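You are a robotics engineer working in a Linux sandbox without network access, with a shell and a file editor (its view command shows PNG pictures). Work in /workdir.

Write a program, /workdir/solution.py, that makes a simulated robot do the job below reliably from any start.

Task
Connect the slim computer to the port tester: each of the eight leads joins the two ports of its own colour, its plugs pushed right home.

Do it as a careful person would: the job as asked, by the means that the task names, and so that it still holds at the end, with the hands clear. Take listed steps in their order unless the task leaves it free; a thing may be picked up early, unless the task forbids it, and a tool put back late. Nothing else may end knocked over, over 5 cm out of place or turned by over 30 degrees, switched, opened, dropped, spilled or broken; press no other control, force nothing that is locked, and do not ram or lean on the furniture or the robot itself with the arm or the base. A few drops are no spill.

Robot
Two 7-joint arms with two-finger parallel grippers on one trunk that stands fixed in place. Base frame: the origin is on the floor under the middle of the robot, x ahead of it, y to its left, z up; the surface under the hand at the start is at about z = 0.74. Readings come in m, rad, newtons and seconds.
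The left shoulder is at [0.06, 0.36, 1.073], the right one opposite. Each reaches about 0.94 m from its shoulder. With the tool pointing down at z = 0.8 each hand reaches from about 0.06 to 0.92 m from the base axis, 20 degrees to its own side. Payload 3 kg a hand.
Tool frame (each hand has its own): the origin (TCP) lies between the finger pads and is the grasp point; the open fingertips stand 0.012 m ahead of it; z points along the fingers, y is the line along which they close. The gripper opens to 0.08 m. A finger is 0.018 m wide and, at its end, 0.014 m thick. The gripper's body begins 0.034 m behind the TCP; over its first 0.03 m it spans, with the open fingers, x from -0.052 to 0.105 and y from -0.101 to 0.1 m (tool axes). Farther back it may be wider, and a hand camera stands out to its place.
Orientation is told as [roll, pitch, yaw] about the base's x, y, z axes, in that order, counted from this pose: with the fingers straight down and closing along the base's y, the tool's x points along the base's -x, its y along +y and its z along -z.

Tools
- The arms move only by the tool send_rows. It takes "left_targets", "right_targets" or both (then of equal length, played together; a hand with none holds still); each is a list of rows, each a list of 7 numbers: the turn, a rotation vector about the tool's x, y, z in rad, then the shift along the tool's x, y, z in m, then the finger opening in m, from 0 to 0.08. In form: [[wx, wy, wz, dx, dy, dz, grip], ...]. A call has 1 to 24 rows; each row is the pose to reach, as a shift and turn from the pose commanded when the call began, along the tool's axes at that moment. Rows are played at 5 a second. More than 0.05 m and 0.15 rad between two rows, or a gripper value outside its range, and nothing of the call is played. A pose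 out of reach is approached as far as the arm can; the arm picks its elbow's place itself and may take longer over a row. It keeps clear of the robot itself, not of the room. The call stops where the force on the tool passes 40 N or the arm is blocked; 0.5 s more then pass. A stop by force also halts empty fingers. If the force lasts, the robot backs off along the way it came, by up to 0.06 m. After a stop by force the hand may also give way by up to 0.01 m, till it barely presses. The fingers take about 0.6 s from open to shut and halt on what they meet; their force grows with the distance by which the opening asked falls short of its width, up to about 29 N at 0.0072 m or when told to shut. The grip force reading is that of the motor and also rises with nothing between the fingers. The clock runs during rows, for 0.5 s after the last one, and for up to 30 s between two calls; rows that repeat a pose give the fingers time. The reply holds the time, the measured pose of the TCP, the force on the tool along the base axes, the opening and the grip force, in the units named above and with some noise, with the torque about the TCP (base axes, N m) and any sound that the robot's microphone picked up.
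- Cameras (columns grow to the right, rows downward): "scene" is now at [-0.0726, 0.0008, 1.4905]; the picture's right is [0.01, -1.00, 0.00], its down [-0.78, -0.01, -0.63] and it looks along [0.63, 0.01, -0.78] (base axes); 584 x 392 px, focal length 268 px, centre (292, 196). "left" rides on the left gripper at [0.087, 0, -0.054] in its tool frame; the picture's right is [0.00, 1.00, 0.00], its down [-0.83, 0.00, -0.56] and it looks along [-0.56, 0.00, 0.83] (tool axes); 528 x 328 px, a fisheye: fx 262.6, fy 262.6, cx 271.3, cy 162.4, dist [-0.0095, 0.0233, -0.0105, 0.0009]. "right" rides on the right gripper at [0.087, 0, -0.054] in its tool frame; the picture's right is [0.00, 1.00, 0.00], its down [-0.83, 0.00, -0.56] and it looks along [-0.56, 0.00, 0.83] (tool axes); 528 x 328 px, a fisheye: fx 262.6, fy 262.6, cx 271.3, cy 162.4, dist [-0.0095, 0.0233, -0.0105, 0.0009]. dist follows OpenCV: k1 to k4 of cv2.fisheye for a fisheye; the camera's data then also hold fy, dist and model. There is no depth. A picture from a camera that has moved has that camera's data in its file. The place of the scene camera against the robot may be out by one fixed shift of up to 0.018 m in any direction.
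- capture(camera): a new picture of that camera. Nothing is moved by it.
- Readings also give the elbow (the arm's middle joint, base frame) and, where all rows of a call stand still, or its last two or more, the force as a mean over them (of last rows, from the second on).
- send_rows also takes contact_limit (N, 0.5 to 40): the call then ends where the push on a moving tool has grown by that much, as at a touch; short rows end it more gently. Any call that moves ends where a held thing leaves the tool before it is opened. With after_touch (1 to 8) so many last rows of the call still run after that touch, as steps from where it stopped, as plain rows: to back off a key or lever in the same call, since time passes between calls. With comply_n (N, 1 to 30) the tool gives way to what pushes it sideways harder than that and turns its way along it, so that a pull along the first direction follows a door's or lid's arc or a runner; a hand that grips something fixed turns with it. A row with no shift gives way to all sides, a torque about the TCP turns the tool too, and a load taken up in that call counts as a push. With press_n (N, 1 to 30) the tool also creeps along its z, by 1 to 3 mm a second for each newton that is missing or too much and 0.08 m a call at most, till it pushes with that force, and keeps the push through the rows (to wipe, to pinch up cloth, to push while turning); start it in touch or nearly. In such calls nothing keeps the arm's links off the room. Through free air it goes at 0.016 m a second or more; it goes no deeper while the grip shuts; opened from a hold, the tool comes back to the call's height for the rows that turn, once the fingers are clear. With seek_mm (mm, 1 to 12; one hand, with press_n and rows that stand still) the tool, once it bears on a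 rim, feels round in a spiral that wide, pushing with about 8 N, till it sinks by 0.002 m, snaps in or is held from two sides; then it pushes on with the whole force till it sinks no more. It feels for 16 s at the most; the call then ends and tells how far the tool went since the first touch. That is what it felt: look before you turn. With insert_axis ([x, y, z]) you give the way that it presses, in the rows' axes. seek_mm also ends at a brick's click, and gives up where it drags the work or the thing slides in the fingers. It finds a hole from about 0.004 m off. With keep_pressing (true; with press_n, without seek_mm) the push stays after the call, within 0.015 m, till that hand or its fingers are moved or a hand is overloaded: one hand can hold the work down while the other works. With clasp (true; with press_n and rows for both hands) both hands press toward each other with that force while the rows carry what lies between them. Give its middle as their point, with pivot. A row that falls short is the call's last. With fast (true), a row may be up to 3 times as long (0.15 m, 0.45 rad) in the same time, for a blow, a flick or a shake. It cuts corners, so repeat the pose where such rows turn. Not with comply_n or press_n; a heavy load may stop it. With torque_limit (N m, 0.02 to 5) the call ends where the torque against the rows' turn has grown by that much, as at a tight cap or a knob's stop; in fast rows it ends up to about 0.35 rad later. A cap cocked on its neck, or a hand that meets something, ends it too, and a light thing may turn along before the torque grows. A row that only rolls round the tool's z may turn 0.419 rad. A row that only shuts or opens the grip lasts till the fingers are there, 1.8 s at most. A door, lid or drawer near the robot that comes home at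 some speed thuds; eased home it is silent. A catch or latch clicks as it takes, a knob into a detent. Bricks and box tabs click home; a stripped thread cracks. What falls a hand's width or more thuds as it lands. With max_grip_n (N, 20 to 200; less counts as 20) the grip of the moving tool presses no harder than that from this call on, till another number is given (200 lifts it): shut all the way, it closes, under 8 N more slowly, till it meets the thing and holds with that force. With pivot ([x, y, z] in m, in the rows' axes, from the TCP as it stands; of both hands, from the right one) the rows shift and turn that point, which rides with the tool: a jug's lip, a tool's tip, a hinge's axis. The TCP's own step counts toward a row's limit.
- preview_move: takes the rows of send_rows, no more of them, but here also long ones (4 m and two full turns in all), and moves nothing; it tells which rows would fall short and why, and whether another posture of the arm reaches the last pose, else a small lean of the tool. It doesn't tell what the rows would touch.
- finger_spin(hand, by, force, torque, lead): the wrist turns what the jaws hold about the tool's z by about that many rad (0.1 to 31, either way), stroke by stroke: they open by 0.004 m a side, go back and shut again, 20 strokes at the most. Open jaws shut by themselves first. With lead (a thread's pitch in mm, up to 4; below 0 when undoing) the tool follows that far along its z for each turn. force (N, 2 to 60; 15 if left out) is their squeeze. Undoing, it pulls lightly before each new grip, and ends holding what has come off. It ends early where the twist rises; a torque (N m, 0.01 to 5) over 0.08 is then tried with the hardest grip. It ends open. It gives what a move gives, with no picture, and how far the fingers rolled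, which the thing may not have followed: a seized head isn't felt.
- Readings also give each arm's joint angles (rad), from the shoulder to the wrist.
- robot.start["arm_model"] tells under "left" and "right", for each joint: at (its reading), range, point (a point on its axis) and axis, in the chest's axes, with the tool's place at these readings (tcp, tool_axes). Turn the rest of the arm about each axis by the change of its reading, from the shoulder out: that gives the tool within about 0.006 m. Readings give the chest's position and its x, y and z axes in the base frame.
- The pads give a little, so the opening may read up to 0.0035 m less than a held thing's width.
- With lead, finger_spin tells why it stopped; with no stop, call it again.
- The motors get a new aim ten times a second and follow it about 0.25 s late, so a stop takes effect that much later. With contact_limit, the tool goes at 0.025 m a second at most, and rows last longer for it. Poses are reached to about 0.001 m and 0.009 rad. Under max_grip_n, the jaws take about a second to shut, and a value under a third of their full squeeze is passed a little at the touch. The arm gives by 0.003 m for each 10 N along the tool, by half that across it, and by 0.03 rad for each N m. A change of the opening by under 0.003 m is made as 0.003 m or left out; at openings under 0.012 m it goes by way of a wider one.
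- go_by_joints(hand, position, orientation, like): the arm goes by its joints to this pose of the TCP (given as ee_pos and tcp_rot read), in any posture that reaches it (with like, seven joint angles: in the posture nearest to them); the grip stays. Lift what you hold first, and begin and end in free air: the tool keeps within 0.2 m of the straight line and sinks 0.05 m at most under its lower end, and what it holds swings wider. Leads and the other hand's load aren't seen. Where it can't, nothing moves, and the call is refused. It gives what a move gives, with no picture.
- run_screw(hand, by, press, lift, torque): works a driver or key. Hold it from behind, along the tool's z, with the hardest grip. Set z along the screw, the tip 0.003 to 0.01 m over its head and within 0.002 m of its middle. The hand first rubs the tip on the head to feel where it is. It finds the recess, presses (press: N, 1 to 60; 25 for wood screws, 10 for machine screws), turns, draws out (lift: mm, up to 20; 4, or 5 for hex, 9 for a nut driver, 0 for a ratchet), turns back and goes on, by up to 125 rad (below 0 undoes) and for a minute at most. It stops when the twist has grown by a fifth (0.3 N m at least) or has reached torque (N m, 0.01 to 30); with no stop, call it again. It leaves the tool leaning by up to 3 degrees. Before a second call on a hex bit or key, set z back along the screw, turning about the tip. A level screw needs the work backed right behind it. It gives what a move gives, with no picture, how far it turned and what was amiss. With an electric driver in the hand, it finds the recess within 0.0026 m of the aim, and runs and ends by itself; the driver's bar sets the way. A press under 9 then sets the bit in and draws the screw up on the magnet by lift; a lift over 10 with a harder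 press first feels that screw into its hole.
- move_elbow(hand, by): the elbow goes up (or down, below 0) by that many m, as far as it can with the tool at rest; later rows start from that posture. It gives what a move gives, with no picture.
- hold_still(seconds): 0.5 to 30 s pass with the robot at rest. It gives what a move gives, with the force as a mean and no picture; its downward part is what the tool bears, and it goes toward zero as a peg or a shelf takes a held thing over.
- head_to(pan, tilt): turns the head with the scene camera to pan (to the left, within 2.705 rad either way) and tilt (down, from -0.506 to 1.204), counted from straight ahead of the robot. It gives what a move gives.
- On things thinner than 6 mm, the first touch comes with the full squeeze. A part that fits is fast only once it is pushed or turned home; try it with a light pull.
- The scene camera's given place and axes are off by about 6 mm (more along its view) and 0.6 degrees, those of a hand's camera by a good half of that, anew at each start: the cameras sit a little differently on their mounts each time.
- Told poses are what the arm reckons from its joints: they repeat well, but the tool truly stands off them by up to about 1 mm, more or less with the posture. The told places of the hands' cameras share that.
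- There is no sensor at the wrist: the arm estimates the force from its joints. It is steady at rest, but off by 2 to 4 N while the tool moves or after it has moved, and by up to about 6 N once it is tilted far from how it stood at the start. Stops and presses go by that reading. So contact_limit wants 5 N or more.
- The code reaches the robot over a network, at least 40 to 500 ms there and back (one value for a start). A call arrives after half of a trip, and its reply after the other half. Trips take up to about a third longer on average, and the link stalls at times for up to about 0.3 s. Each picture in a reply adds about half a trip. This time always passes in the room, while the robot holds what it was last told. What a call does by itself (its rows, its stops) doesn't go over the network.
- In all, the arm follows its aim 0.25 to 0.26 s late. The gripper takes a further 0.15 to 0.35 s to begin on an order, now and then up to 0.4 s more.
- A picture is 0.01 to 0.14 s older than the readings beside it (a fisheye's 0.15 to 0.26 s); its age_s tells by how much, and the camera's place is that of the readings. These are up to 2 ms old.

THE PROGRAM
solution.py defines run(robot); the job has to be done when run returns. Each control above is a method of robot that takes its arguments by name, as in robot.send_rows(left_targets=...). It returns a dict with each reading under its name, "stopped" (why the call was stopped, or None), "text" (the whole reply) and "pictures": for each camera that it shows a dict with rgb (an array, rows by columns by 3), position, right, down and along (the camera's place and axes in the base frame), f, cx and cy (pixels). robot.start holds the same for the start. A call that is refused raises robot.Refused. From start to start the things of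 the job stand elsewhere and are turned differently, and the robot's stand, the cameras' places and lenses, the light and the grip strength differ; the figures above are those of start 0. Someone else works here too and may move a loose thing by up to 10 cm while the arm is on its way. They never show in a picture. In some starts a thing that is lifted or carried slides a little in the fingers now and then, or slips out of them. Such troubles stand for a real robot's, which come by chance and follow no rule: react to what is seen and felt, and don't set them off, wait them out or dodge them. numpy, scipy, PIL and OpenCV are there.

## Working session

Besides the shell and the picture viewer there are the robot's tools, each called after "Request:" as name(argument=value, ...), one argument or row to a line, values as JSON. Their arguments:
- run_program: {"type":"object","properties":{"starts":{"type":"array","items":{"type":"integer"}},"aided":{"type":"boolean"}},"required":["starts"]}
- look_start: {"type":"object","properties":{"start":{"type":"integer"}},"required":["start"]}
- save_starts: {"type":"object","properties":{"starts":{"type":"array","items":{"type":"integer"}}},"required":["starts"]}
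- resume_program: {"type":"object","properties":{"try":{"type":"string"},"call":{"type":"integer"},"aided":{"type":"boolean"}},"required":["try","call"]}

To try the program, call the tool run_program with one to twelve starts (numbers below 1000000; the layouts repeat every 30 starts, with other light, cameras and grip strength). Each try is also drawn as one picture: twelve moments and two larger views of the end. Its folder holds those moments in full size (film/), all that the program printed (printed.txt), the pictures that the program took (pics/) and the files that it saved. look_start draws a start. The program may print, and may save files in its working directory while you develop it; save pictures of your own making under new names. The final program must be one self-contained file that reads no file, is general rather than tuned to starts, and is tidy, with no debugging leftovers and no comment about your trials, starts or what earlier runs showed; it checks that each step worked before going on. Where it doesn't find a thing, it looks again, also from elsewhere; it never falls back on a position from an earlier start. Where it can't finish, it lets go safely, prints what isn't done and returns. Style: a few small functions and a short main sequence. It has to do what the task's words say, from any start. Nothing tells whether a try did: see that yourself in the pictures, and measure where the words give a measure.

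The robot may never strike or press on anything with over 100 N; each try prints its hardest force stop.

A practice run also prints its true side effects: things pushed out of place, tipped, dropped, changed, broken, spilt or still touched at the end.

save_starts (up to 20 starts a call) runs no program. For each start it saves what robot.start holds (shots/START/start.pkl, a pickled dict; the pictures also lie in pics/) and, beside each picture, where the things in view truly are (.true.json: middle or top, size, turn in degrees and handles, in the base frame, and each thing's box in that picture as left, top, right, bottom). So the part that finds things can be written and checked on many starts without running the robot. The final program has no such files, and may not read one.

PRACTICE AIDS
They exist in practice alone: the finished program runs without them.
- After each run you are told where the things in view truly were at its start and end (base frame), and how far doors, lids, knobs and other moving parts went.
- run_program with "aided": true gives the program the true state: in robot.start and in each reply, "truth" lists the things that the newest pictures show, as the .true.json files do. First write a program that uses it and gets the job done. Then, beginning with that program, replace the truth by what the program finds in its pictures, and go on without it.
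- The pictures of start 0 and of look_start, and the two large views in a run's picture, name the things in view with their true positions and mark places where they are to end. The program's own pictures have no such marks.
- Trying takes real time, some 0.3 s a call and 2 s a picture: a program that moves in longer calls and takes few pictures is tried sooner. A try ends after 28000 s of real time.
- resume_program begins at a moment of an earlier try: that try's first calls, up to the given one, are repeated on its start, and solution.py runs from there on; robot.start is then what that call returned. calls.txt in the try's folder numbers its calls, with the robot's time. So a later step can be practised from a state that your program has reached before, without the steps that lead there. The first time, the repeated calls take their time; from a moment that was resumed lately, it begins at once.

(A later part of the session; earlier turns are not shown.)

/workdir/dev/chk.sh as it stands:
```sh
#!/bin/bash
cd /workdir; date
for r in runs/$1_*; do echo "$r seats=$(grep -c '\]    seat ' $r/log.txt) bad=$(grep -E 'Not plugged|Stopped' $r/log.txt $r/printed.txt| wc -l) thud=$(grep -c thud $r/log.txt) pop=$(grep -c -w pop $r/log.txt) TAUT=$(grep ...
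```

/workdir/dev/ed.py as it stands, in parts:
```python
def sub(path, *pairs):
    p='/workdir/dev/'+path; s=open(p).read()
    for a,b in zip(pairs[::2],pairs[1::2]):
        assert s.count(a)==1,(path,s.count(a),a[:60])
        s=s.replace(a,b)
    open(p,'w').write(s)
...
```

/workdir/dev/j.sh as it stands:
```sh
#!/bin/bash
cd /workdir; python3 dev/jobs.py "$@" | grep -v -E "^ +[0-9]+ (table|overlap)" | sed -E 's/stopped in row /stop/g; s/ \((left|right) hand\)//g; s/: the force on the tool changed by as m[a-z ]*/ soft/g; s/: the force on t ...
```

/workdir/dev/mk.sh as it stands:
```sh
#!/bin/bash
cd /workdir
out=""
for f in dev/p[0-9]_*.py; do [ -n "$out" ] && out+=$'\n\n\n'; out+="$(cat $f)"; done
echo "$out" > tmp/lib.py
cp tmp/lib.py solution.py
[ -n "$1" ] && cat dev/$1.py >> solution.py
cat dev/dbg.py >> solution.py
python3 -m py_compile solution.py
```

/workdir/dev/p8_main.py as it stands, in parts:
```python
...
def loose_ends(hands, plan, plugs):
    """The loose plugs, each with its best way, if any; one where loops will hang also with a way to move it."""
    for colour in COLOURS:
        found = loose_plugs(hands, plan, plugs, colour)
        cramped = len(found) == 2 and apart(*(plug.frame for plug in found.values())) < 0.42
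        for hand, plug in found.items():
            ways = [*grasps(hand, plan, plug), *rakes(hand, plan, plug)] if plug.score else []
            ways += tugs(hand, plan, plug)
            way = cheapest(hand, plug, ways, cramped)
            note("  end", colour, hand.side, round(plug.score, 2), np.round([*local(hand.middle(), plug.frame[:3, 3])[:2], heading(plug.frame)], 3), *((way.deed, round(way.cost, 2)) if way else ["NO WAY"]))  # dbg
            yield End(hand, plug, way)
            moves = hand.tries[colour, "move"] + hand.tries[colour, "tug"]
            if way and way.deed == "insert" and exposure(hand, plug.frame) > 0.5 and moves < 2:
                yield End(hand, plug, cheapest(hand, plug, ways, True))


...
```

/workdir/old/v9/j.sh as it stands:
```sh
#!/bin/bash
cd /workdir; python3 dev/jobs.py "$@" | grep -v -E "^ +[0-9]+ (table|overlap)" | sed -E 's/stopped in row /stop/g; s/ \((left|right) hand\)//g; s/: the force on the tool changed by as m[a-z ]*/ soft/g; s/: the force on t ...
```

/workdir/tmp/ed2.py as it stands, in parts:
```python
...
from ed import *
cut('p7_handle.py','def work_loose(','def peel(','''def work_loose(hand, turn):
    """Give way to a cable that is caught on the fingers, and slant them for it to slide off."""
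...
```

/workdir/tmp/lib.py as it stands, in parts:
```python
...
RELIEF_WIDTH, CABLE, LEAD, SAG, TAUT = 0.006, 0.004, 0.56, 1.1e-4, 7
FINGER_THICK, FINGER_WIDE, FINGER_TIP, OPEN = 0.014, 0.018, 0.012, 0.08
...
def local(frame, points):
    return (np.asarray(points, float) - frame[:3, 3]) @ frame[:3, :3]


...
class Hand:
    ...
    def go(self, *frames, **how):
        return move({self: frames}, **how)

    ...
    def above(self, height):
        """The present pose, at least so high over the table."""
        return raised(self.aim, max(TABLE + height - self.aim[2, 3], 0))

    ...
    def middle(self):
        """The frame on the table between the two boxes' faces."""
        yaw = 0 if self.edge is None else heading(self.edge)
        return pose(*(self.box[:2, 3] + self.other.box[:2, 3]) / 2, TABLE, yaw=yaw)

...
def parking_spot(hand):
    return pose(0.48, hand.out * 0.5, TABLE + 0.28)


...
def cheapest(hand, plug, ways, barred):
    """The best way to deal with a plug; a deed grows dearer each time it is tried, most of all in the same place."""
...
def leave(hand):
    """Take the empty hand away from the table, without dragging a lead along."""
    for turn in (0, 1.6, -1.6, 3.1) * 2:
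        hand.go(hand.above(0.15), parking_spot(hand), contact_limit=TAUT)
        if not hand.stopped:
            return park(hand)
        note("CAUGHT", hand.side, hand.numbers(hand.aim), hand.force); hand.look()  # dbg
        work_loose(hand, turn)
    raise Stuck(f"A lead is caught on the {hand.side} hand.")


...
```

View /workdir/tmp/a.png

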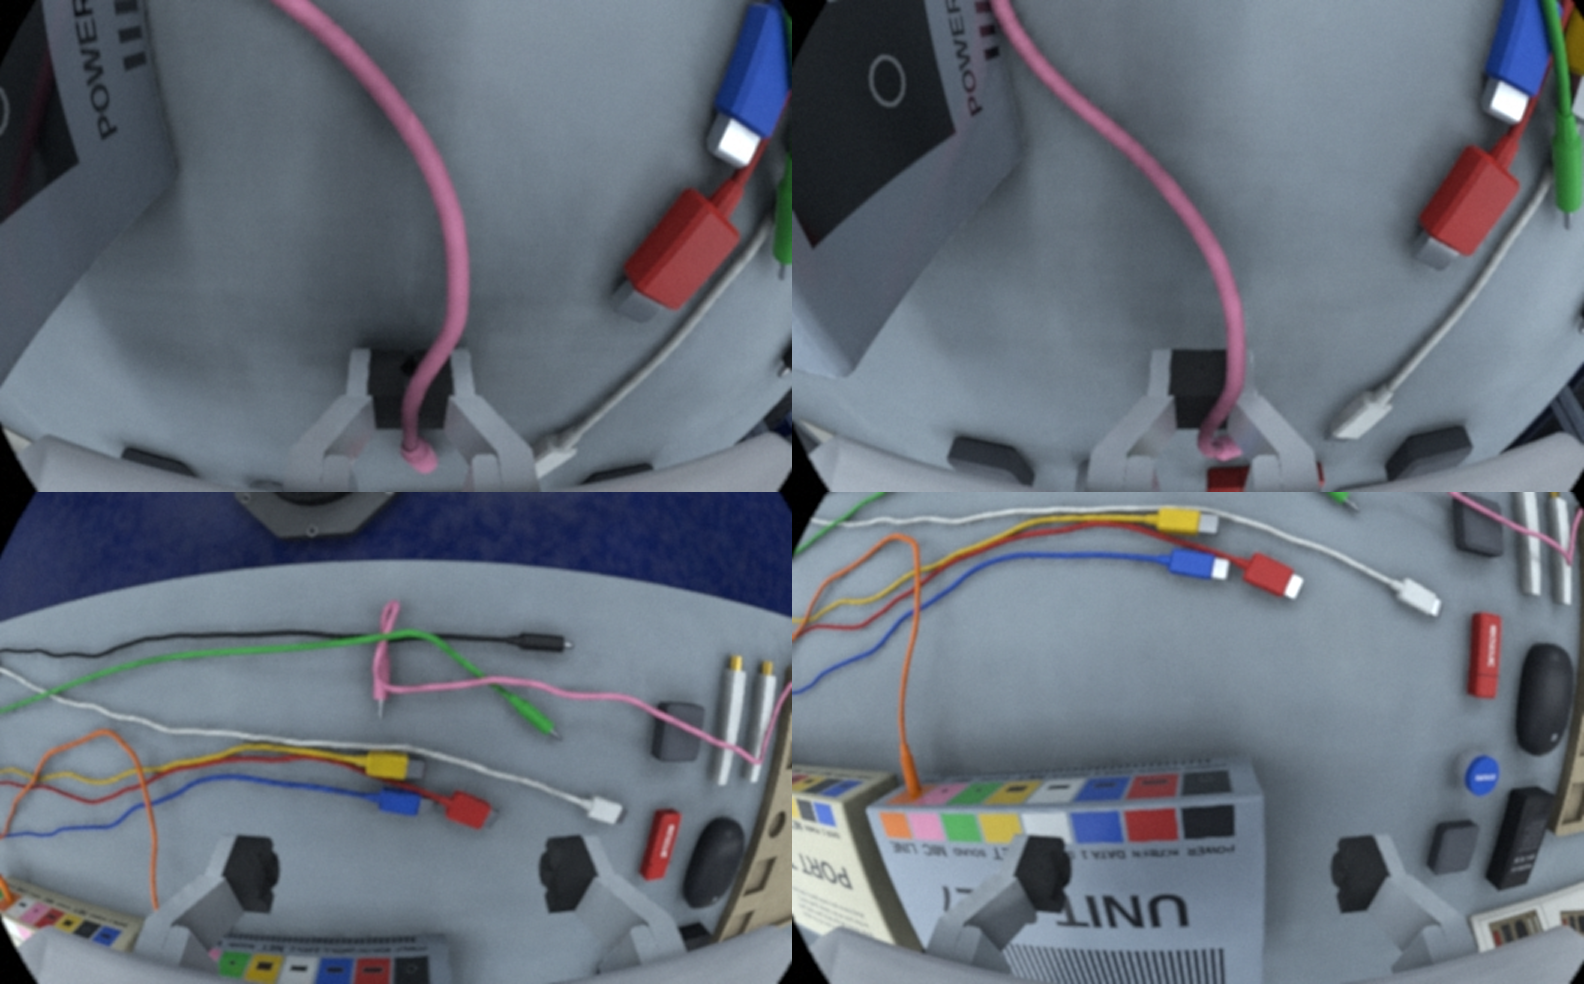

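```bash
cd /workdir; python3 - <<'E'
import sys; sys.path.insert(0,'/workdir/dev'); from ed import *
sub('p7_handle', '''    """Take the empty hand away from the table, without dragging a lead along."""
    for turn in (0, 1.6, -1.6, 3.1) * 2:
        hand.go(hand.above(0.15), parking_spot(hand), contact_limit=TAUT)
        if not hand.stopped:
''', '''    """Take the empty hand away from the table, opening it wide on the way so as not to drag a lead along."""
    hand.go(hand.above(0.09), contact_limit=TAUT)
    hand.grip = OPEN
    for turn in (0, 1.6, -1.6, 3.1) * 2:
        hand.go(hand.above(0.15), parking_spot(hand), contact_limit=TAUT)
        if not hand.stopped:
''') if False else None
E
cat dev/ed.py; grep -n "leave(" dev/p*.py; grep -h CAUGHT runs/05[012]_*/log.txt | cut -c1-160
```

```text
def sub(path, *pairs):
    p='/workdir/dev/'+path; s=open(p).read()
    for a,b in zip(pairs[::2],pairs[1::2]):
        assert s.count(a)==1,(path,s.count(a),a[:60])
        s=s.replace(a,b)
    open(p,'w').write(s)
def cut(path, first, until, new):
    p='/workdir/dev/'+path; s=open(p).read()
    assert s.count(first)==1,(path,s.count(first),first)
    a=s.index(first); b=s.index(until,a+1) if until else len(s)
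    open(p,'w').write(s[:a]+new+s[b:])
dev/p7_handle.py:86:def leave(hand):
dev/p7_handle.py:326:                leave(hand)
dev/p8_main.py:119:    leave(hand)
[158 t=334 p58] CAUGHT right [ 0.6957 -0.3726  0.8383  0.002   0.339  -1.564 ] [1.3 0.  0.9]
[162 t=345 p59] CAUGHT right [ 0.6401 -0.42    0.9391  0.438  -0.005  -0.983 ] [-0.4  1.2  1.5]
[313 t=674 p111] CAUGHT right [ 0.5565 -0.3096  0.9294  0.003  -0.004  -1.101 ] [0.4 1.6 0.9]
```

```bash
cd /workdir; python3 - <<'E'
import sys; sys.path.insert(0,'/workdir/dev'); from ed import *
sub('p7_handle.py', '''    """Take the empty hand away from the table, without dragging a lead along."""
    for turn in (0, 1.6, -1.6, 3.1) * 2:
        hand.go(hand.above(0.15), parking_spot(hand), contact_limit=TAUT)
''', '''    """Take the empty hand away from the table, opening it on the way so that no lead is dragged along."""
    for turn in (0, 1.6, -1.6, 3.1) * 2:
        hand.go(hand.above(0.1), contact_limit=TAUT)
        if not hand.stopped:
            hand.grip = OPEN
            hand.go(hand.above(0.15), parking_spot(hand), contact_limit=TAUT)
''')
sub('p8_main.py', '''            way = cheapest(hand, plug, ways, cramped)
''', '''            way = cheapest(hand, plug, ways, cramped and hand.out * local(hand.middle(), plug.frame[:3, 3])[1] < 0.28)
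''')
E
grep -n "hand.grip = \|helper.grip = " dev/p*.py | cut -c1-120; dev/mk.sh e7; mkdir -p old/v16; cp dev/p*.py old/v16/
```

```text
dev/p5_look.py:23:    hand.grip = OPEN
dev/p5_look.py:36:        hand.grip = OPEN
dev/p7_handle.py:16:    hand.grip = way.width + 0.006
dev/p7_handle.py:81:    hand.grip = OPEN
dev/p7_handle.py:91:            hand.grip = OPEN
dev/p7_handle.py:136:    hand.grip = 0.006
dev/p7_handle.py:157:    hand.grip = 0.018
dev/p7_handle.py:186:    hand.grip = 0
dev/p7_handle.py:211:    helper.grip = 0.032
dev/p7_handle.py:341:    hand.grip = 0.016
```

Request:
run_program(
  starts=[330,331,332,333,334,335,336,337,338,349],
)

```text
start 330: the program ran to its end; ended at 1707 s after 750 calls; force stops 0; side effects: none; picture: runs/053_start330/film.png
truly, at the start (base frame, m): black test lead middle [0.322, 0.001, 0.742]; black test plug middle [0.313, 0.305, 0.746], turned 2.0 degrees; black test plug middle [0.331, -0.302, 0.746], turned -178.0 degrees; red test lead middle [0.451, 0.037, 0.744]; red test plug middle [0.428, 0.338, 0.745], turned 5.0 degrees; red test plug middle [0.49, -0.262, 0.746], turned -165.0 degrees; blue test lead middle [0.522, 0.017, 0.742]; blue test plug middle [0.509, 0.319, 0.744], turned 3.0 degrees; blue test plug middle [0.536, -0.285, 0.744], turned -177.0 degrees; white test lead middle [0.349, 0.093, 0.742]; white test plug middle [0.346, 0.395, 0.744], turned 1.0 degrees; white test plug middle [0.352, -0.21, 0.744], turned -179.0 degrees; yellow test lead middle [0.463, -0.037, 0.743]; yellow test plug middle [0.453, 0.265, 0.746], turned 3.0 degrees; yellow test plug middle [0.471, -0.339, 0.746], turned -177.0 degrees; green test lead middle [0.572, 0.007, 0.742]
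truly, at the end (base frame, m): black test lead middle [0.473, 0.103, 0.76]; black test plug middle [0.603, -0.047, 0.782], turned -96.0 degrees; red test lead middle [0.492, 0.043, 0.76]; red test plug middle [0.605, 0.259, 0.782], turned -92.0 degrees; red test plug middle [0.597, -0.107, 0.782], turned -96.0 degrees; blue test lead middle [0.512, 0.052, 0.757]; blue test plug middle [0.604, 0.229, 0.782], turned -93.0 degrees; blue test plug middle [0.607, -0.017, 0.782], turned -96.0 degrees; white test lead middle [0.467, 0.03, 0.76]; white test plug middle [0.602, 0.199, 0.782], turned -93.0 degrees; white test plug middle [0.591, -0.166, 0.782], turned -96.0 degrees; yellow test lead middle [0.497, -0.001, 0.755]; yellow test plug middle [0.604, 0.169, 0.782], turned -93.0 degrees; yellow test plug middle [0.603, -0.077, 0.782], turned -96.0 degrees; green test lead middle [0.496, -0.015, 0.759]; green test plug middle [0.601, 0.139, 0.782], turned -94.0 degrees

start 331: the program ran to its end; ended at 1747 s after 768 calls; force stops 1, the hardest at 40 N; side effects: none; picture: runs/053_start331/film.png
truly, at the start (base frame, m): black test lead middle [0.495, 0.061, 0.743]; black test plug middle [0.48, 0.363, 0.746], turned 1.0 degrees; black test plug middle [0.505, -0.241, 0.746], turned -176.0 degrees; red test lead middle [0.56, 0.169, 0.742]; red test plug middle [0.548, 0.471, 0.745], turned 2.0 degrees; red test plug middle [0.572, -0.134, 0.745], turned -178.0 degrees; blue test lead middle [0.672, 0.026, 0.742]; blue test plug middle [0.667, 0.328, 0.744], turned 1.0 degrees; blue test plug middle [0.677, -0.277, 0.744], turned -179.0 degrees; white test lead middle [0.515, 0.132, 0.745]; white test plug middle [0.498,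 0.432, 0.744], turned 1.0 degrees; white test plug middle [0.594, -0.151, 0.751], turned -151.0 degrees; yellow test lead middle [0.604, -0.022, 0.742]; yellow test plug middle [0.602, 0.282, 0.746], turned 0.0 degrees; yellow test plug middle [0.605, -0.326, 0.746], turned -180.0 degrees; green test lead middle [0.737, 0.115, 0.742]
truly, at the end (base frame, m): black test lead middle [0.635, 0.128, 0.759]; black test plug middle [0.76, 0.33, 0.782], turned -90.0 degrees; black test plug middle [0.759, -0.005, 0.782], turned -90.0 degrees; red test lead middle [0.641, 0.1, 0.755]; red test plug middle [0.76, 0.301, 0.782], turned -90.0 degrees; red test plug middle [0.76, -0.065, 0.782], turned -90.0 degrees; blue test lead middle [0.683, 0.069, 0.755]; blue test plug middle [0.76, 0.27, 0.782], turned -89.0 degrees; blue test plug middle [0.76, 0.025, 0.782], turned -90.0 degrees; white test lead middle [0.632, 0.068, 0.757]; white test plug middle [0.76, 0.241, 0.782], turned -90.0 degrees; white test plug middle [0.759, -0.124, 0.782], turned -92.0 degrees; yellow test lead middle [0.635, 0.069, 0.757]; yellow test plug middle [0.763, 0.21, 0.782], turned -90.0 degrees; yellow test plug middle [0.763, -0.035, 0.782], turned -90.0 degrees; green test lead middle [0.678, 0.035, 0.755]

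start 332: the program ran to its end; ended at 1653 s after 795 calls; force stops 0; side effects: none; picture: runs/053_start332/film.png
truly, at the start (base frame, m): black test lead middle [0.325, -0.091, 0.742]; black test plug middle [0.318, 0.212, 0.746], turned 1.0 degrees; black test plug middle [0.333, -0.395, 0.746], turned -179.0 degrees; red test lead middle [0.415, -0.025, 0.743]; red test plug middle [0.413, 0.277, 0.745], turned 0.0 degrees; red test plug middle [0.434, -0.326, 0.746], turned -168.0 degrees; blue test lead middle [0.501, -0.103, 0.742]; blue test plug middle [0.51, 0.199, 0.744], turned -2.0 degrees; blue test plug middle [0.492, -0.405, 0.744], turned 178.0 degrees; white test lead middle [0.353, 0.016, 0.742]; white test plug middle [0.341, 0.318, 0.744], turned 2.0 degrees; white test plug middle [0.365, -0.286, 0.744], turned -178.0 degrees; yellow test lead middle [0.578, -0.178, 0.742]; yellow test plug middle [0.578, 0.125, 0.746], turned 0.0 degrees; yellow test plug middle [0.578, -0.482, 0.746], turned 180.0 degrees; green test lead middle [0.542, 0.01, 0.742]
truly, at the end (base frame, m): black test lead middle [0.461, 0.045, 0.759]; black test plug middle [0.599, 0.216, 0.782], turned -91.0 degrees; black test plug middle [0.598, -0.109, 0.783], turned -98.0 degrees; red test lead middle [0.465, -0.003, 0.757]; red test plug middle [0.599, 0.186, 0.782], turned -91.0 degrees; red test plug middle [0.591, -0.169, 0.782], turned -98.0 degrees; blue test lead middle [0.502, -0.029, 0.761]; blue test plug middle [0.599, 0.156, 0.782], turned -90.0 degrees; blue test plug middle [0.604, -0.079, 0.782], turned -99.0 degrees; white test lead middle [0.458, -0.034, 0.757]; white test plug middle [0.598, 0.126, 0.782], turned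 -91.0 degrees; white test plug middle [0.582, -0.228, 0.782], turned -98.0 degrees; yellow test lead middle [0.49, -0.041, 0.755]; yellow test plug middle [0.601, 0.096, 0.782], turned -91.0 degrees; yellow test plug middle [0.598, -0.14, 0.782], turned -96.0 degrees; green test lead middle [0.493, -0.063, 0.754]

start 333: the program ran to its end; ended at 1649 s after 792 calls; force stops 1, the hardest at 40 N; side effects: none; picture: runs/053_start333/film.png
truly, at the start (base frame, m): black test lead middle [0.474, -0.029, 0.743]; black test plug middle [0.495, 0.27, 0.746], turned -1.0 degrees; black test plug middle [0.485, -0.329, 0.746], turned -178.0 degrees; red test lead middle [0.577, -0.011, 0.742]; red test plug middle [0.581, 0.291, 0.745], turned -1.0 degrees; red test plug middle [0.573, -0.314, 0.745], turned 179.0 degrees; blue test lead middle [0.654, -0.047, 0.742]; blue test plug middle [0.66, 0.255, 0.744], turned -1.0 degrees; blue test plug middle [0.649, -0.35, 0.744], turned 179.0 degrees; white test lead middle [0.489, 0.009, 0.742]; white test plug middle [0.465, 0.31, 0.744], turned 6.0 degrees; white test plug middle [0.514, -0.292, 0.744], turned -180.0 degrees; yellow test lead middle [0.693, -0.13, 0.742]; yellow test plug middle [0.729, 0.172, 0.746], turned -7.0 degrees; yellow test plug middle [0.657, -0.431, 0.746], turned 173.0 degrees; green test lead middle [0.749, -0.051, 0.742]
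truly, at the end (base frame, m): black test lead middle [0.615, 0.051, 0.757]; black test plug middle [0.759, 0.224, 0.782], turned -90.0 degrees; black test plug middle [0.745, -0.097, 0.782], turned -88.0 degrees; red test lead middle [0.63, -0.001, 0.758]; red test plug middle [0.76, 0.194, 0.782], turned -90.0 degrees; red test plug middle [0.747, -0.157, 0.782], turned -88.0 degrees; blue test lead middle [0.662, -0.015, 0.758]; blue test plug middle [0.76, 0.164, 0.782], turned -90.0 degrees; blue test plug middle [0.744, -0.068, 0.782], turned -86.0 degrees; white test lead middle [0.622, -0.046, 0.763]; white test plug middle [0.76, 0.134, 0.782], turned -90.0 degrees; white test plug middle [0.749, -0.217, 0.782], turned -88.0 degrees; yellow test lead middle [0.663, -0.05, 0.758]; yellow test plug middle [0.763, 0.104, 0.782], turned -91.0 degrees; yellow test plug middle [0.749, -0.128, 0.782], turned -86.0 degrees; green test lead middle [0.667, -0.081, 0.754]

start 334: the program ran to its end; ended at 2033 s after 904 calls; force stops 0; side effects: none; picture: runs/053_start334/film.png
truly, at the start (base frame, m): black test lead middle [0.348, 0.062, 0.743]; black test plug middle [0.386, 0.362, 0.746], turned -5.0 degrees; black test plug middle [0.325, -0.24, 0.746], turned 174.0 degrees; red test lead middle [0.419, 0.159, 0.742]; red test plug middle [0.403, 0.461, 0.745], turned 3.0 degrees; red test plug middle [0.435, -0.143, 0.745], turned -177.0 degrees; blue test lead middle [0.533, 0.063, 0.743]; blue test plug middle [0.523, 0.363, 0.744], turned 0.0 degrees; blue test plug middle [0.532, -0.238, 0.744], turned -179.0 degrees; white test lead middle [0.365, 0.166, 0.742]; white test plug middle [0.361, 0.468, 0.744], turned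 1.0 degrees; white test plug middle [0.367, -0.136, 0.744], turned -179.0 degrees; yellow test lead middle [0.463, 0.03, 0.742]; yellow test plug middle [0.463, 0.333, 0.746], turned 0.0 degrees; yellow test plug middle [0.463, -0.274, 0.746], turned -180.0 degrees; green test lead middle [0.547, 0.177, 0.742]
truly, at the end (base frame, m): black test lead middle [0.471, 0.159, 0.76]; black test plug middle [0.609, 0.005, 0.782], turned -88.0 degrees; red test lead middle [0.483, 0.116, 0.755]; red test plug middle [0.61, 0.295, 0.782], turned -90.0 degrees; red test plug middle [0.609, -0.055, 0.782], turned -91.0 degrees; blue test lead middle [0.495, 0.105, 0.756]; blue test plug middle [0.61, 0.265, 0.782], turned -90.0 degrees; blue test plug middle [0.61, 0.035, 0.782], turned -90.0 degrees; white test lead middle [0.476, 0.07, 0.763]; white test plug middle [0.61, 0.235, 0.782], turned -90.0 degrees; white test plug middle [0.609, -0.115, 0.782], turned -90.0 degrees; yellow test lead middle [0.487, 0.059, 0.757]; yellow test plug middle [0.613, 0.205, 0.782], turned -90.0 degrees; yellow test plug middle [0.613, -0.025, 0.782], turned -88.0 degrees; green test lead middle [0.497, 0.032, 0.756]; green test plug middle [0.612, 0.175, 0.782], turned -90.0 degrees

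start 335: the program ran to its end; ended at 1942 s after 826 calls; force stops 0; side effects: none; picture: runs/053_start335/film.png
truly, at the start (base frame, m): black test lead middle [0.316, -0.015, 0.742]; black test plug middle [0.312, 0.289, 0.746], turned 1.0 degrees; black test plug middle [0.319, -0.319, 0.746], turned -179.0 degrees; red test lead middle [0.397, 0.177, 0.743]; red test plug middle [0.376, 0.478, 0.745], turned 4.0 degrees; red test plug middle [0.454, -0.115, 0.746], turned -155.0 degrees; blue test lead middle [0.545, 0.159, 0.744]; blue test plug middle [0.561, 0.46, 0.744], turned -4.0 degrees; blue test plug middle [0.516, -0.141, 0.744], turned 170.0 degrees; white test lead middle [0.349, 0.126, 0.742]; white test plug middle [0.328, 0.428, 0.744], turned 4.0 degrees; white test plug middle [0.37, -0.175, 0.744], turned -176.0 degrees; yellow test lead middle [0.549, -0.018, 0.742]; yellow test plug middle [0.558, 0.283, 0.746], turned 4.0 degrees; yellow test plug middle [0.526, -0.32, 0.746], turned 176.0 degrees; green test lead middle [0.585, 0.066, 0.742]
truly, at the end (base frame, m): black test lead middle [0.471, 0.15, 0.758]; black test plug middle [0.609, 0.325, 0.782], turned -90.0 degrees; black test plug middle [0.608, 0.002, 0.783], turned -92.0 degrees; red test lead middle [0.488, 0.101, 0.756]; red test plug middle [0.61, 0.295, 0.782], turned -89.0 degrees; red test plug middle [0.607, -0.058, 0.782], turned -91.0 degrees; blue test lead middle [0.501, 0.111, 0.756]; blue test plug middle [0.61, 0.265, 0.782], turned -91.0 degrees; blue test plug middle [0.609, 0.032, 0.782], turned -91.0 degrees; white test lead middle [0.475, 0.063, 0.759]; white test plug middle [0.61, 0.235, 0.782], turned -90.0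 degrees; white test plug middle [0.606, -0.118, 0.782], turned -91.0 degrees; yellow test lead middle [0.522, 0.047, 0.753]; yellow test plug middle [0.613, 0.205, 0.782], turned -90.0 degrees; yellow test plug middle [0.611, -0.028, 0.782], turned -92.0 degrees; green test lead middle [0.504, 0.007, 0.756]

start 336: the program ran to its end; ended at 1855 s after 763 calls; force stops 0; side effects: none; picture: runs/053_start336/film.png
truly, at the start (base frame, m): black test lead middle [0.445, -0.103, 0.743]; black test plug middle [0.44, 0.198, 0.746], turned 1.0 degrees; black test plug middle [0.467, -0.403, 0.746], turned -178.0 degrees; red test lead middle [0.528, 0.005, 0.742]; red test plug middle [0.537, 0.308, 0.745], turned -2.0 degrees; red test plug middle [0.518, -0.297, 0.745], turned 178.0 degrees; blue test lead middle [0.656, -0.088, 0.742]; blue test plug middle [0.618, 0.211, 0.744], turned 9.0 degrees; blue test plug middle [0.698, -0.386, 0.744], turned -174.0 degrees; white test lead middle [0.448, 0.03, 0.743]; white test plug middle [0.446, 0.332, 0.744], turned 2.0 degrees; white test plug middle [0.47, -0.27, 0.745], turned -166.0 degrees; yellow test lead middle [0.607, -0.073, 0.742]; yellow test plug middle [0.568, 0.227, 0.746], turned 8.0 degrees; yellow test plug middle [0.646, -0.373, 0.746], turned -172.0 degrees; green test lead middle [0.664, -0.001, 0.743]
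truly, at the end (base frame, m): black test lead middle [0.563, 0.008, 0.757]; black test plug middle [0.672, 0.217, 0.782], turned -82.0 degrees; black test plug middle [0.692, -0.107, 0.782], turned -87.0 degrees; red test lead middle [0.564, 0.0, 0.758]; red test plug middle [0.677, 0.187, 0.782], turned -82.0 degrees; red test plug middle [0.696, -0.166, 0.782], turned -88.0 degrees; blue test lead middle [0.602, -0.019, 0.758]; blue test plug middle [0.681, 0.157, 0.782], turned -82.0 degrees; blue test plug middle [0.692, -0.077, 0.782], turned -86.0 degrees; white test lead middle [0.566, -0.053, 0.756]; white test plug middle [0.685, 0.128, 0.782], turned -82.0 degrees; white test plug middle [0.699, -0.227, 0.782], turned -86.0 degrees; yellow test lead middle [0.6, -0.056, 0.757]; yellow test plug middle [0.692, 0.099, 0.782], turned -83.0 degrees; yellow test plug middle [0.698, -0.137, 0.782], turned -86.0 degrees; green test lead middle [0.603, -0.075, 0.758]

start 337: the program ran to its end; ended at 1916 s after 820 calls; force stops 2, the hardest at 40 N; side effects: none; picture: runs/053_start337/film.png
truly, at the start (base frame, m): black test lead middle [0.382, -0.02, 0.742]; black test plug middle [0.376, 0.283, 0.746], turned 1.0 degrees; black test plug middle [0.387, -0.324, 0.746], turned -179.0 degrees; red test lead middle [0.464, 0.116, 0.742]; red test plug middle [0.44, 0.417, 0.745], turned 5.0 degrees; red test plug middle [0.489, -0.186, 0.745], turned -175.0 degrees; blue test lead middle [0.578, -0.048, 0.742]; blue test plug middle [0.568, 0.255, 0.744], turned 2.0 degrees; blue test plug middle [0.588, -0.35, 0.744], turned -178.0 degrees; white test lead middle [0.424, 0.036, 0.742]; white test plug middle [0.423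, 0.339, 0.744], turned 0.0 degrees; white test plug middle [0.424, -0.266, 0.744], turned -180.0 degrees; yellow test lead middle [0.524, 0.012, 0.743]; yellow test plug middle [0.56, 0.311, 0.746], turned -17.0 degrees; yellow test plug middle [0.523, -0.291, 0.746], turned -179.0 degrees; green test lead middle [0.617, -0.014, 0.742]
truly, at the end (base frame, m): black test lead middle [0.528, 0.077, 0.756]; black test plug middle [0.657, 0.268, 0.781], turned -91.0 degrees; black test plug middle [0.657, -0.058, 0.782], turned -91.0 degrees; red test lead middle [0.548, 0.057, 0.755]; red test plug middle [0.657, 0.238, 0.782], turned -91.0 degrees; red test plug middle [0.656, -0.117, 0.781], turned -93.0 degrees; blue test lead middle [0.573, 0.02, 0.76]; blue test plug middle [0.656, 0.208, 0.782], turned -91.0 degrees; blue test plug middle [0.658, -0.028, 0.782], turned -91.0 degrees; white test lead middle [0.524, -0.002, 0.757]; white test plug middle [0.656, 0.178, 0.782], turned -91.0 degrees; white test plug middle [0.655, -0.179, 0.782], turned -89.0 degrees; yellow test lead middle [0.545, 0.022, 0.756]; yellow test plug middle [0.658, 0.148, 0.782], turned -92.0 degrees; yellow test plug middle [0.66, -0.089, 0.782], turned -89.0 degrees; green test lead middle [0.566, -0.02, 0.754]

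start 338: the program ran to its end; ended at 1918 s after 878 calls; force stops 0; side effects: none; picture: runs/053_start338/film.png
truly, at the start (base frame, m): black test lead middle [0.496, 0.045, 0.744]; black test plug middle [0.493, 0.346, 0.746], turned 6.0 degrees; black test plug middle [0.487, -0.254, 0.746], turned -175.0 degrees; red test lead middle [0.562, 0.148, 0.742]; red test plug middle [0.538, 0.449, 0.745], turned 5.0 degrees; red test plug middle [0.586, -0.154, 0.745], turned -175.0 degrees; blue test lead middle [0.666, 0.109, 0.742]; blue test plug middle [0.678, 0.411, 0.744], turned -2.0 degrees; blue test plug middle [0.654, -0.194, 0.744], turned 178.0 degrees; white test lead middle [0.498, 0.123, 0.743]; white test plug middle [0.479, 0.422, 0.744], turned -3.0 degrees; white test plug middle [0.509, -0.176, 0.744], turned 175.0 degrees; yellow test lead middle [0.694, -0.041, 0.743]; yellow test plug middle [0.727, 0.259, 0.746], turned -12.0 degrees; yellow test plug middle [0.664, -0.342, 0.746], turned 174.0 degrees; green test lead middle [0.701, 0.175, 0.743]
truly, at the end (base frame, m): black test lead middle [0.621, 0.12, 0.761]; black test plug middle [0.738, 0.33, 0.781], turned -88.0 degrees; black test plug middle [0.736, -0.008, 0.783], turned -86.0 degrees; red test lead middle [0.619, 0.124, 0.756]; red test plug middle [0.74, 0.3, 0.782], turned -87.0 degrees; red test plug middle [0.742, -0.068, 0.782], turned -86.0 degrees; blue test lead middle [0.627, 0.109, 0.755]; blue test plug middle [0.742, 0.27, 0.782], turned -87.0 degrees; blue test plug middle [0.735, 0.022, 0.782], turned -85.0 degrees; white test lead middle [0.623, 0.07, 0.761]; white test plug middle [0.744, 0.24, 0.782], turned -87.0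 degrees; white test plug middle [0.747, -0.128, 0.782], turned -85.0 degrees; yellow test lead middle [0.656, 0.048, 0.755]; yellow test plug middle [0.748, 0.21, 0.782], turned -87.0 degrees; yellow test plug middle [0.743, -0.038, 0.782], turned -85.0 degrees; green test lead middle [0.639, 0.025, 0.758]

start 349: the program ran to its end; ended at 2273 s after 1124 calls; force stops 0; side effects: none; picture: runs/053_start349/film.png
truly, at the start (base frame, m): black test lead middle [0.483, 0.013, 0.742]; black test plug middle [0.489, 0.317, 0.746], turned -1.0 degrees; black test plug middle [0.476, -0.291, 0.746], turned 179.0 degrees; red test lead middle [0.622, -0.02, 0.742]; red test plug middle [0.614, 0.281, 0.745], turned 10.0 degrees; red test plug middle [0.628, -0.322, 0.745], turned -178.0 degrees; blue test lead middle [0.66, -0.051, 0.742]; blue test plug middle [0.655, 0.252, 0.744], turned 1.0 degrees; blue test plug middle [0.665, -0.353, 0.744], turned -179.0 degrees; white test lead middle [0.562, 0.089, 0.742]; white test plug middle [0.613, 0.383, 0.744], turned -21.0 degrees; white test plug middle [0.517, -0.207, 0.744], turned 173.0 degrees; yellow test lead middle [0.599, -0.082, 0.742]; yellow test plug middle [0.607, 0.221, 0.746], turned -2.0 degrees; yellow test plug middle [0.588, -0.386, 0.746], turned 177.0 degrees; green test lead middle [0.72, -0.054, 0.742]
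truly, at the end (base frame, m): black test lead middle [0.595, 0.033, 0.758]; black test plug middle [0.715, 0.232, 0.782], turned -85.0 degrees; black test plug middle [0.732, -0.089, 0.782], turned -92.0 degrees; red test lead middle [0.615, -0.007, 0.755]; red test plug middle [0.718, 0.202, 0.782], turned -85.0 degrees; red test plug middle [0.73, -0.149, 0.782], turned -93.0 degrees; blue test lead middle [0.631, -0.017, 0.758]; blue test plug middle [0.721, 0.172, 0.782], turned -85.0 degrees; blue test plug middle [0.733, -0.06, 0.782], turned -91.0 degrees; white test lead middle [0.592, -0.03, 0.758]; white test plug middle [0.723, 0.142, 0.782], turned -85.0 degrees; white test plug middle [0.727, -0.21, 0.781], turned -92.0 degrees; yellow test lead middle [0.616, -0.041, 0.758]; yellow test plug middle [0.728, 0.113, 0.782], turned -87.0 degrees; yellow test plug middle [0.734, -0.119, 0.782], turned -92.0 degrees; green test lead middle [0.611, -0.054, 0.762]
```

```bash
cd /workdir; dev/chk.sh 053; for s in 331 333 337; do grep -n -B3 -A3 -E "40 N|force" runs/053_start$s/log.txt | grep -v "  end \|covered" | cut -c1-220 | head -24; echo; done
```

```text
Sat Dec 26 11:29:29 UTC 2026
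runs/053_start330 seats=16 bad=0 thud=0 pop=0 TAUT=0 CAUGHT=0 PRESS=0 jobs=20 maxgap=0.8
runs/053_start331 seats=16 bad=0 thud=0 pop=0 TAUT=0 CAUGHT=0 PRESS=0 jobs=20 maxgap=0.6
runs/053_start332 seats=16 bad=0 thud=0 pop=0 TAUT=0 CAUGHT=0 PRESS=0 jobs=21 maxgap=0.6
runs/053_start333 seats=16 bad=0 thud=0 pop=0 TAUT=0 CAUGHT=0 PRESS=0 jobs=21 maxgap=0.6
runs/053_start334 seats=16 bad=0 thud=0 pop=0 TAUT=0 CAUGHT=0 PRESS=0 jobs=25 maxgap=1.2
runs/053_start335 seats=16 bad=0 thud=0 pop=0 TAUT=0 CAUGHT=0 PRESS=0 jobs=24 maxgap=0.4
runs/053_start336 seats=16 bad=0 thud=0 pop=0 TAUT=0 CAUGHT=0 PRESS=0 jobs=21 maxgap=0.6
runs/053_start337 seats=16 bad=0 thud=0 pop=0 TAUT=0 CAUGHT=0 PRESS=0 jobs=22 maxgap=0.8
runs/053_start338 seats=16 bad=0 thud=0 pop=0 TAUT=0 CAUGHT=0 PRESS=0 jobs=26 maxgap=0.6
runs/053_start349 seats=16 bad=0 thud=0 pop=0 TAUT=0 CAUGHT=0 PRESS=0 jobs=34 maxgap=0.6
4-[49 t=80 p22] box left 254 [-0.3 -0.1  0.1 -0.4 -0.3  0.7] 0.81
5-[49 t=80 p22] box right 255 [ 0.4  0.  -0.1  0.6 -0.2  0.9] 0.81
6-[49 t=80 p22] overlap left [-47.3  24.6   3.1  24.6] green
7:[52 t=94 p22]    reply: stopped in row 21 (left hand): the force on the tool passed its limit at 40 N (the readings are from after the stop); the commanded pose is now the measured one
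8-[52 t=94 p22] shoved [-17.8  10.2  -6.3] [-2.5  1.4 -0.2]
9-[59 t=101 p26] box left 254 [  19.7   12.    -3.9   -1.2  -23.  -138.7] 0.78
10-[59 t=101 p26] box right 256 [-0.   0.1 -0.  -1.3 -0.8 -0.6] 0.8
--
295-[338 t=798 p78] fit red 0.73 [ 0.5716 -0.1474  0.7465] [-0.0841 -0.025  -1.5514] 3.0 [1.  0.3]
296-[338 t=798 p78] WAY ('insert', np.float64(1.21), np.float64(0.006), array([-0.039 ,  0.0103,  0.    ]))
297-[341 t=804 p78] down [-0.8  0.6  3.  -3.   0.  -3.6] [-1.9  0.4  6.3] [ 0.653  0.63  -0.175  2.094  0.246  0.438  1.843]
298:[345 t=809 p79]    reply: stopped in row 6 (right hand): the force on the tool changed by as much as was asked; the commanded pose now lies on the row's line, as far along as the tool got
299-[345 t=809 p79] down [-0.3  0.3  7.3 -3.   0.  -3.6] [-1.2 -1.9  0.5] [ 0.583  0.585 -0.182  2.171  0.255  0.408  1.751]
300-[349 t=814 p80] down [-0.  -0.5 -0.5 -3.   0.  -3.6] [-2.3 -0.5  0.8] [ 0.539  0.588 -0.176  2.197  0.269  0.379  1.696]
301-[350 t=814 p81] SLIDE 0.075

5-[49 t=69 p22] box right 268 [ 0.   0.  -0.6  2.6 -0.2  1.6] 0.96
6-[49 t=69 p22] overlap left [-27.1 -25.    0.3 -22. ] None
7-[49 t=69 p22] overlap right [ 5.2 16.8  3.8 16.8] green
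8:[52 t=83 p22]    reply: stopped in row 22 (right hand): the force on the tool passed its limit at 40 N (the readings are from after the stop); the commanded pose is now the measured one
9-[52 t=83 p22] shoved [-7.6  1.4 -2.9] [ 0.6 -1.9 -0.6]
10-[59 t=89 p26] box left 245 [-0.2 -0.1 -0.  -0.  -2.2  0.5] 0.83
11-[59 t=89 p26] box right 260 [ 23.1   0.4  -3.2  -0.7 -23.1 -11.9] 0.95

262-[287 t=702 p68]    joints [-0.527  0.557  0.496  2.049  0.08   0.599  1.496]
263-[288 t=702 p69] fit green 0.81 [ 0.6018 -0.3189  0.7454] [-0.0002  0.0113 -1.5928] 3.0 [0.4 0.7]
264-[288 t=702 p69] WAY ('insert', np.float64(3.0), np.float64(0.01), array([-0.021 ,  0.0103,  0.    ]))
265:[292 t=711 p69]    reply: stopped in row 6 (right hand): the force on the tool changed by as much as was asked; the commanded pose now lies on the row's line, as far along as the tool got
266-[292 t=711 p69] down [ 0.4  0.5  6.   2.  -0.  -4.2] [ 2.6 -0.6  2.5] [-0.002  0.572  0.099  2.194 -0.145  0.38   1.812]
267:[296 t=716 p70]    reply: stopped in row 7 (right hand): the force on the tool passed its limit at 40 N (the readings are from after the stop); the commanded pose is now the measured one
268-[296 t=716 p70] down [ 0.1 -0.3  1.4  0.   0.   6.8] [0.8 0.2 3.1] [-0.08   0.574  0.087  2.208 -0.131  0.365  1.703]
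269-[297 t=716 p71] SLIDE 0.05
270:[298 t=719 p71]    reply: stopped in row 7 (right hand): the force on the tool passed its limit at 40 N (the readings are from after the stop); the commanded pose is now the measured one
271-[298 t=719 p71] down [37.6  0.3  3.5 -2.  -2.   7.8] [ 1.3 -0.7  1.2] [-0.054  0.571  0.084  2.203 -0.131  0.374  1.724]
272-[306 t=745 p71] CHECKPOINT 306 [([-0.000509, 0.001237, 0.002448, -0.005193, 0.004319, 0.006804], [0.667988, 0.162217, 0.781807, 0.001458, -0.001287, -0.032033], ['black', 'red', 'blue', 'white', 'yellow', 'green', 'p
273-[312 t=751 p75] box left 239 [ 0.1  0.2 -0.2 -0.9 -0.3 -0.2] 0.87
```

View /workdir/runs/053_start349/film.png

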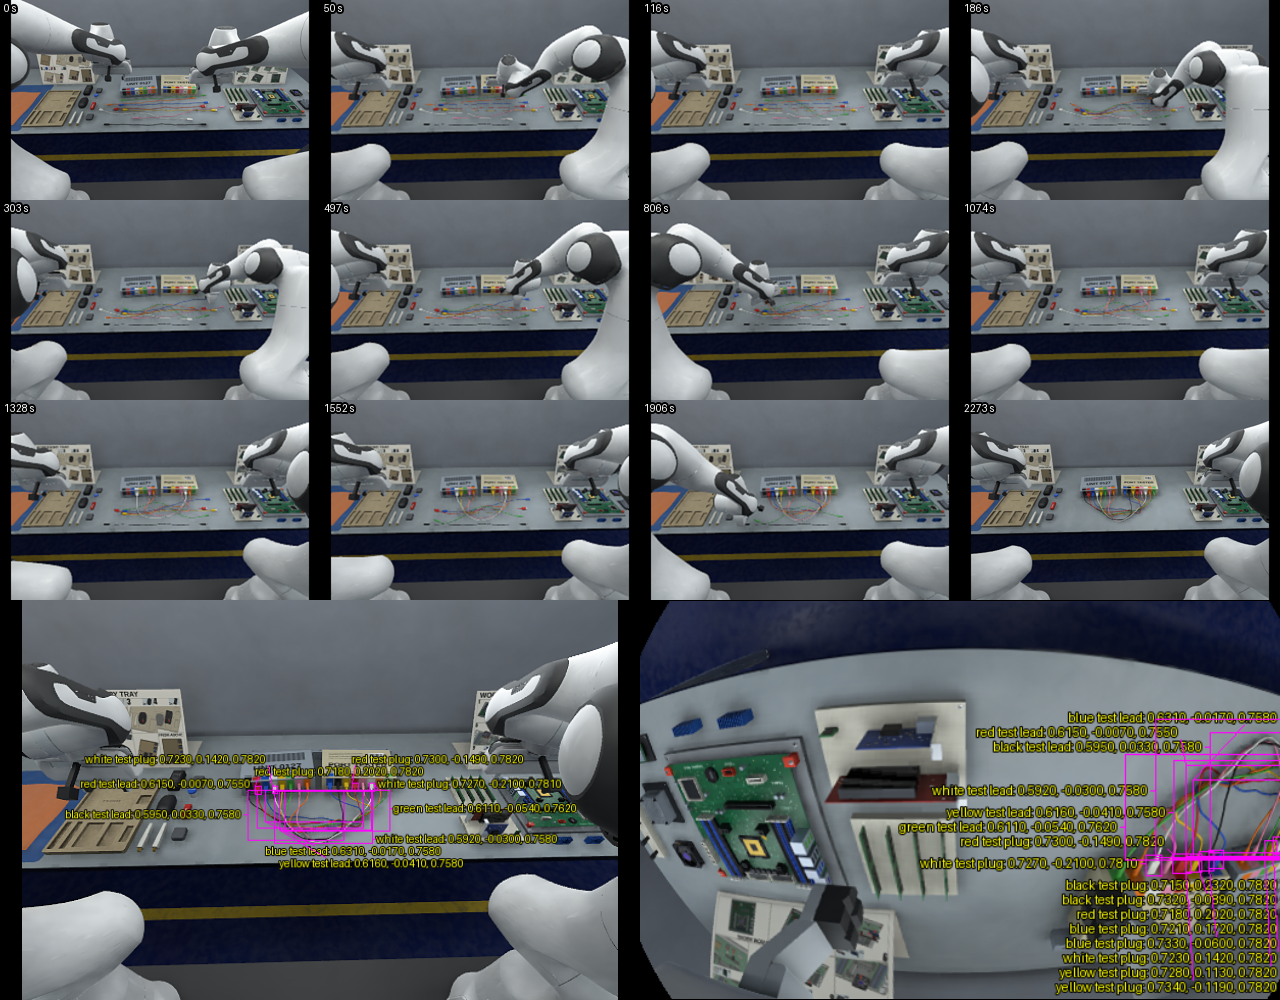

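```bash
cd /workdir; W=220 dev/j.sh 053_start349 | grep -v covered
```

```text
== 053_start349
   20 left 4.7 blaredbluwhiyelgrepinora [0.7382 0.1284 0.7813 -0.0012 0.0058 0.082] 0.23 [1. 1. 1. 0.5 1. 1. 1. 1.]
   39 right 5.0 blublayelredpinwhioragre [0.7423 -0.1651 0.7822 -0.0026 0.0006 -0.0403] 0.19 [1. 1. 0.9 0.9 1. 0.4 1. 1.]
50 p22 Rgre move 1.4: fit0.82 move(1.4 b21 p0.34) w8.7 put
72 p28 Lgre comb 3.24: len0.115
91 p34 Rora rake 3.2: fit0.82 rake(3.2 b16 p-0.33) len0.102
114 p42 Lora move 1.6: fit0.83 move(1.55 b6 p0.34) w8.3 put
136 p48 Rblu move 2.21: fit0.83 move(1.69 b16) w15.1 put
159 p55 Lgre move 4.2: fit0.81 move(4.2 b21) <stop7 soft> dn5.4 BOXl243[-1.8, 0.1, -0.9, -1.1]
179 p62 Lgre tug 4.76: <stop12 soft> tug 0.0
196 p68 Rora insert 1.0: fit0.83 insert(1.0 b21) dn2.9 <stop7 soft> dn4.6 <stop6 soft> dn8.1
232 p77 Rora insert 1.89: fit0.83 insert(1.89 b14) <stop7 soft> dn4.3 <stop7 soft> dn4.4 <stop6 soft> dn7.9
268 p86 Lpin insert 1.25: fit0.78 insert(1.0 b21) <stop7 soft> dn3.8
   282 SLIDE 0.05
 <stop18 soft>
299 p94 Rora move 2.32: fit0.82 move(2.32 b28) w8.7 put
323 p100 Rora move 3.0: fit0.83 move(3.0 b21) w8.7 put
347 p106 Rora insert 2.6: fit0.84 insert(2.6 b21) w8.5
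357 p108 Lora insert 0.0: fit0.84 insert(0.0 b21) w8.7 e0.3/-0.035 OK0.3 e0.1/-0.098 OK-0.2
419 p116 Lpin insert 1.86: fit0.8 insert(1.89 b14) w8.7
428 p118 Rpin insert 0.71: fit0.8 insert(0.12 b28) w8.7 e0.1/-0.011 OK-0.3 e0.2/-0.018 ~ OK1.1
491 p126 Lgre insert 3.03: fit0.81 insert(3.03 b17) <stop7 soft> dn5.4 <stop6 soft> dn7.0 <stop6 soft> dn7.3
526 p135 Rwhi insert 1.0: fit0.84 insert(1.0 b23) dn1.3 w14.9
536 p137 Lwhi insert 0.0: fit0.8 insert(0.0 b23) w15.1 e0.5/0.017 x-8.8 OK0.6 e2.3/-0.008 OK-0.6
600 p146 Lblu insert 3.21: fit0.77 insert(3.21 b39) <stop6 soft> dn9.9 <stop7 soft> dn6.4 <stop6 soft> dn7.7
635 p155 Lgre insert 3.92: fit0.84 insert(4.51 b37) <stop7 soft> dn4.7 dn2.8 <stop5 soft> dn7.4
669 p164 Lgre tug 4.06: tug 0.0032
691 p170 Lyel insert 1.93: fit0.87 insert(2.18 b37) r5.7 w5.7
703 p172 Ryel insert 0.0: fit0.87 insert(0.0 b21) w14.3 e-0.6/-0.001 OK-0.2 e0.1/-0.003 OK0.4
766 p180 Lblu move 2.72: fit0.89 move(2.2 b23) w14.9 put
789 p186 Rred insert 0.21: fit0.91 insert(0.21 b39) r5.7 w5.7
800 p188 Lred insert 0.0: fit0.91 insert(0.0 b23) w19.2 e0.3/-0.022 OK0.8 e-0.6/0.004 OK0.4
857 p196 Lblu insert 1.01: fit0.89 insert(1.01 b39) r5.7 w5.7
868 p198 Rblu insert 0.1: fit0.9 insert(0.13 b19 p0.17) w15.1 e-0.7/-0.013 OK0.6 e0.0/-0.003 OK0.2
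923 p206 Lbla insert 0.21: fit0.86 insert(0.21 b41) r5.8 w5.8
935 p208 Rbla insert 0.0: fit0.85 insert(0.0 b25) w10.6 e-0.1/-0.015 OK0.4 e-0.1/-0.052 OK1.6
993 p216 Lgre insert 1.6: fit0.81 move(2.22 b1) w8.7 put
1020 p222 Lgre insert 2.0: fit0.82 insert(2.22 b21) w8.7
1029 p224 Rgre insert 0.0: fit0.82 insert(0.0 b21) w8.5 e0.8/-0.061 OK-0.3 e-0.4/-0.066 OK0.8
```

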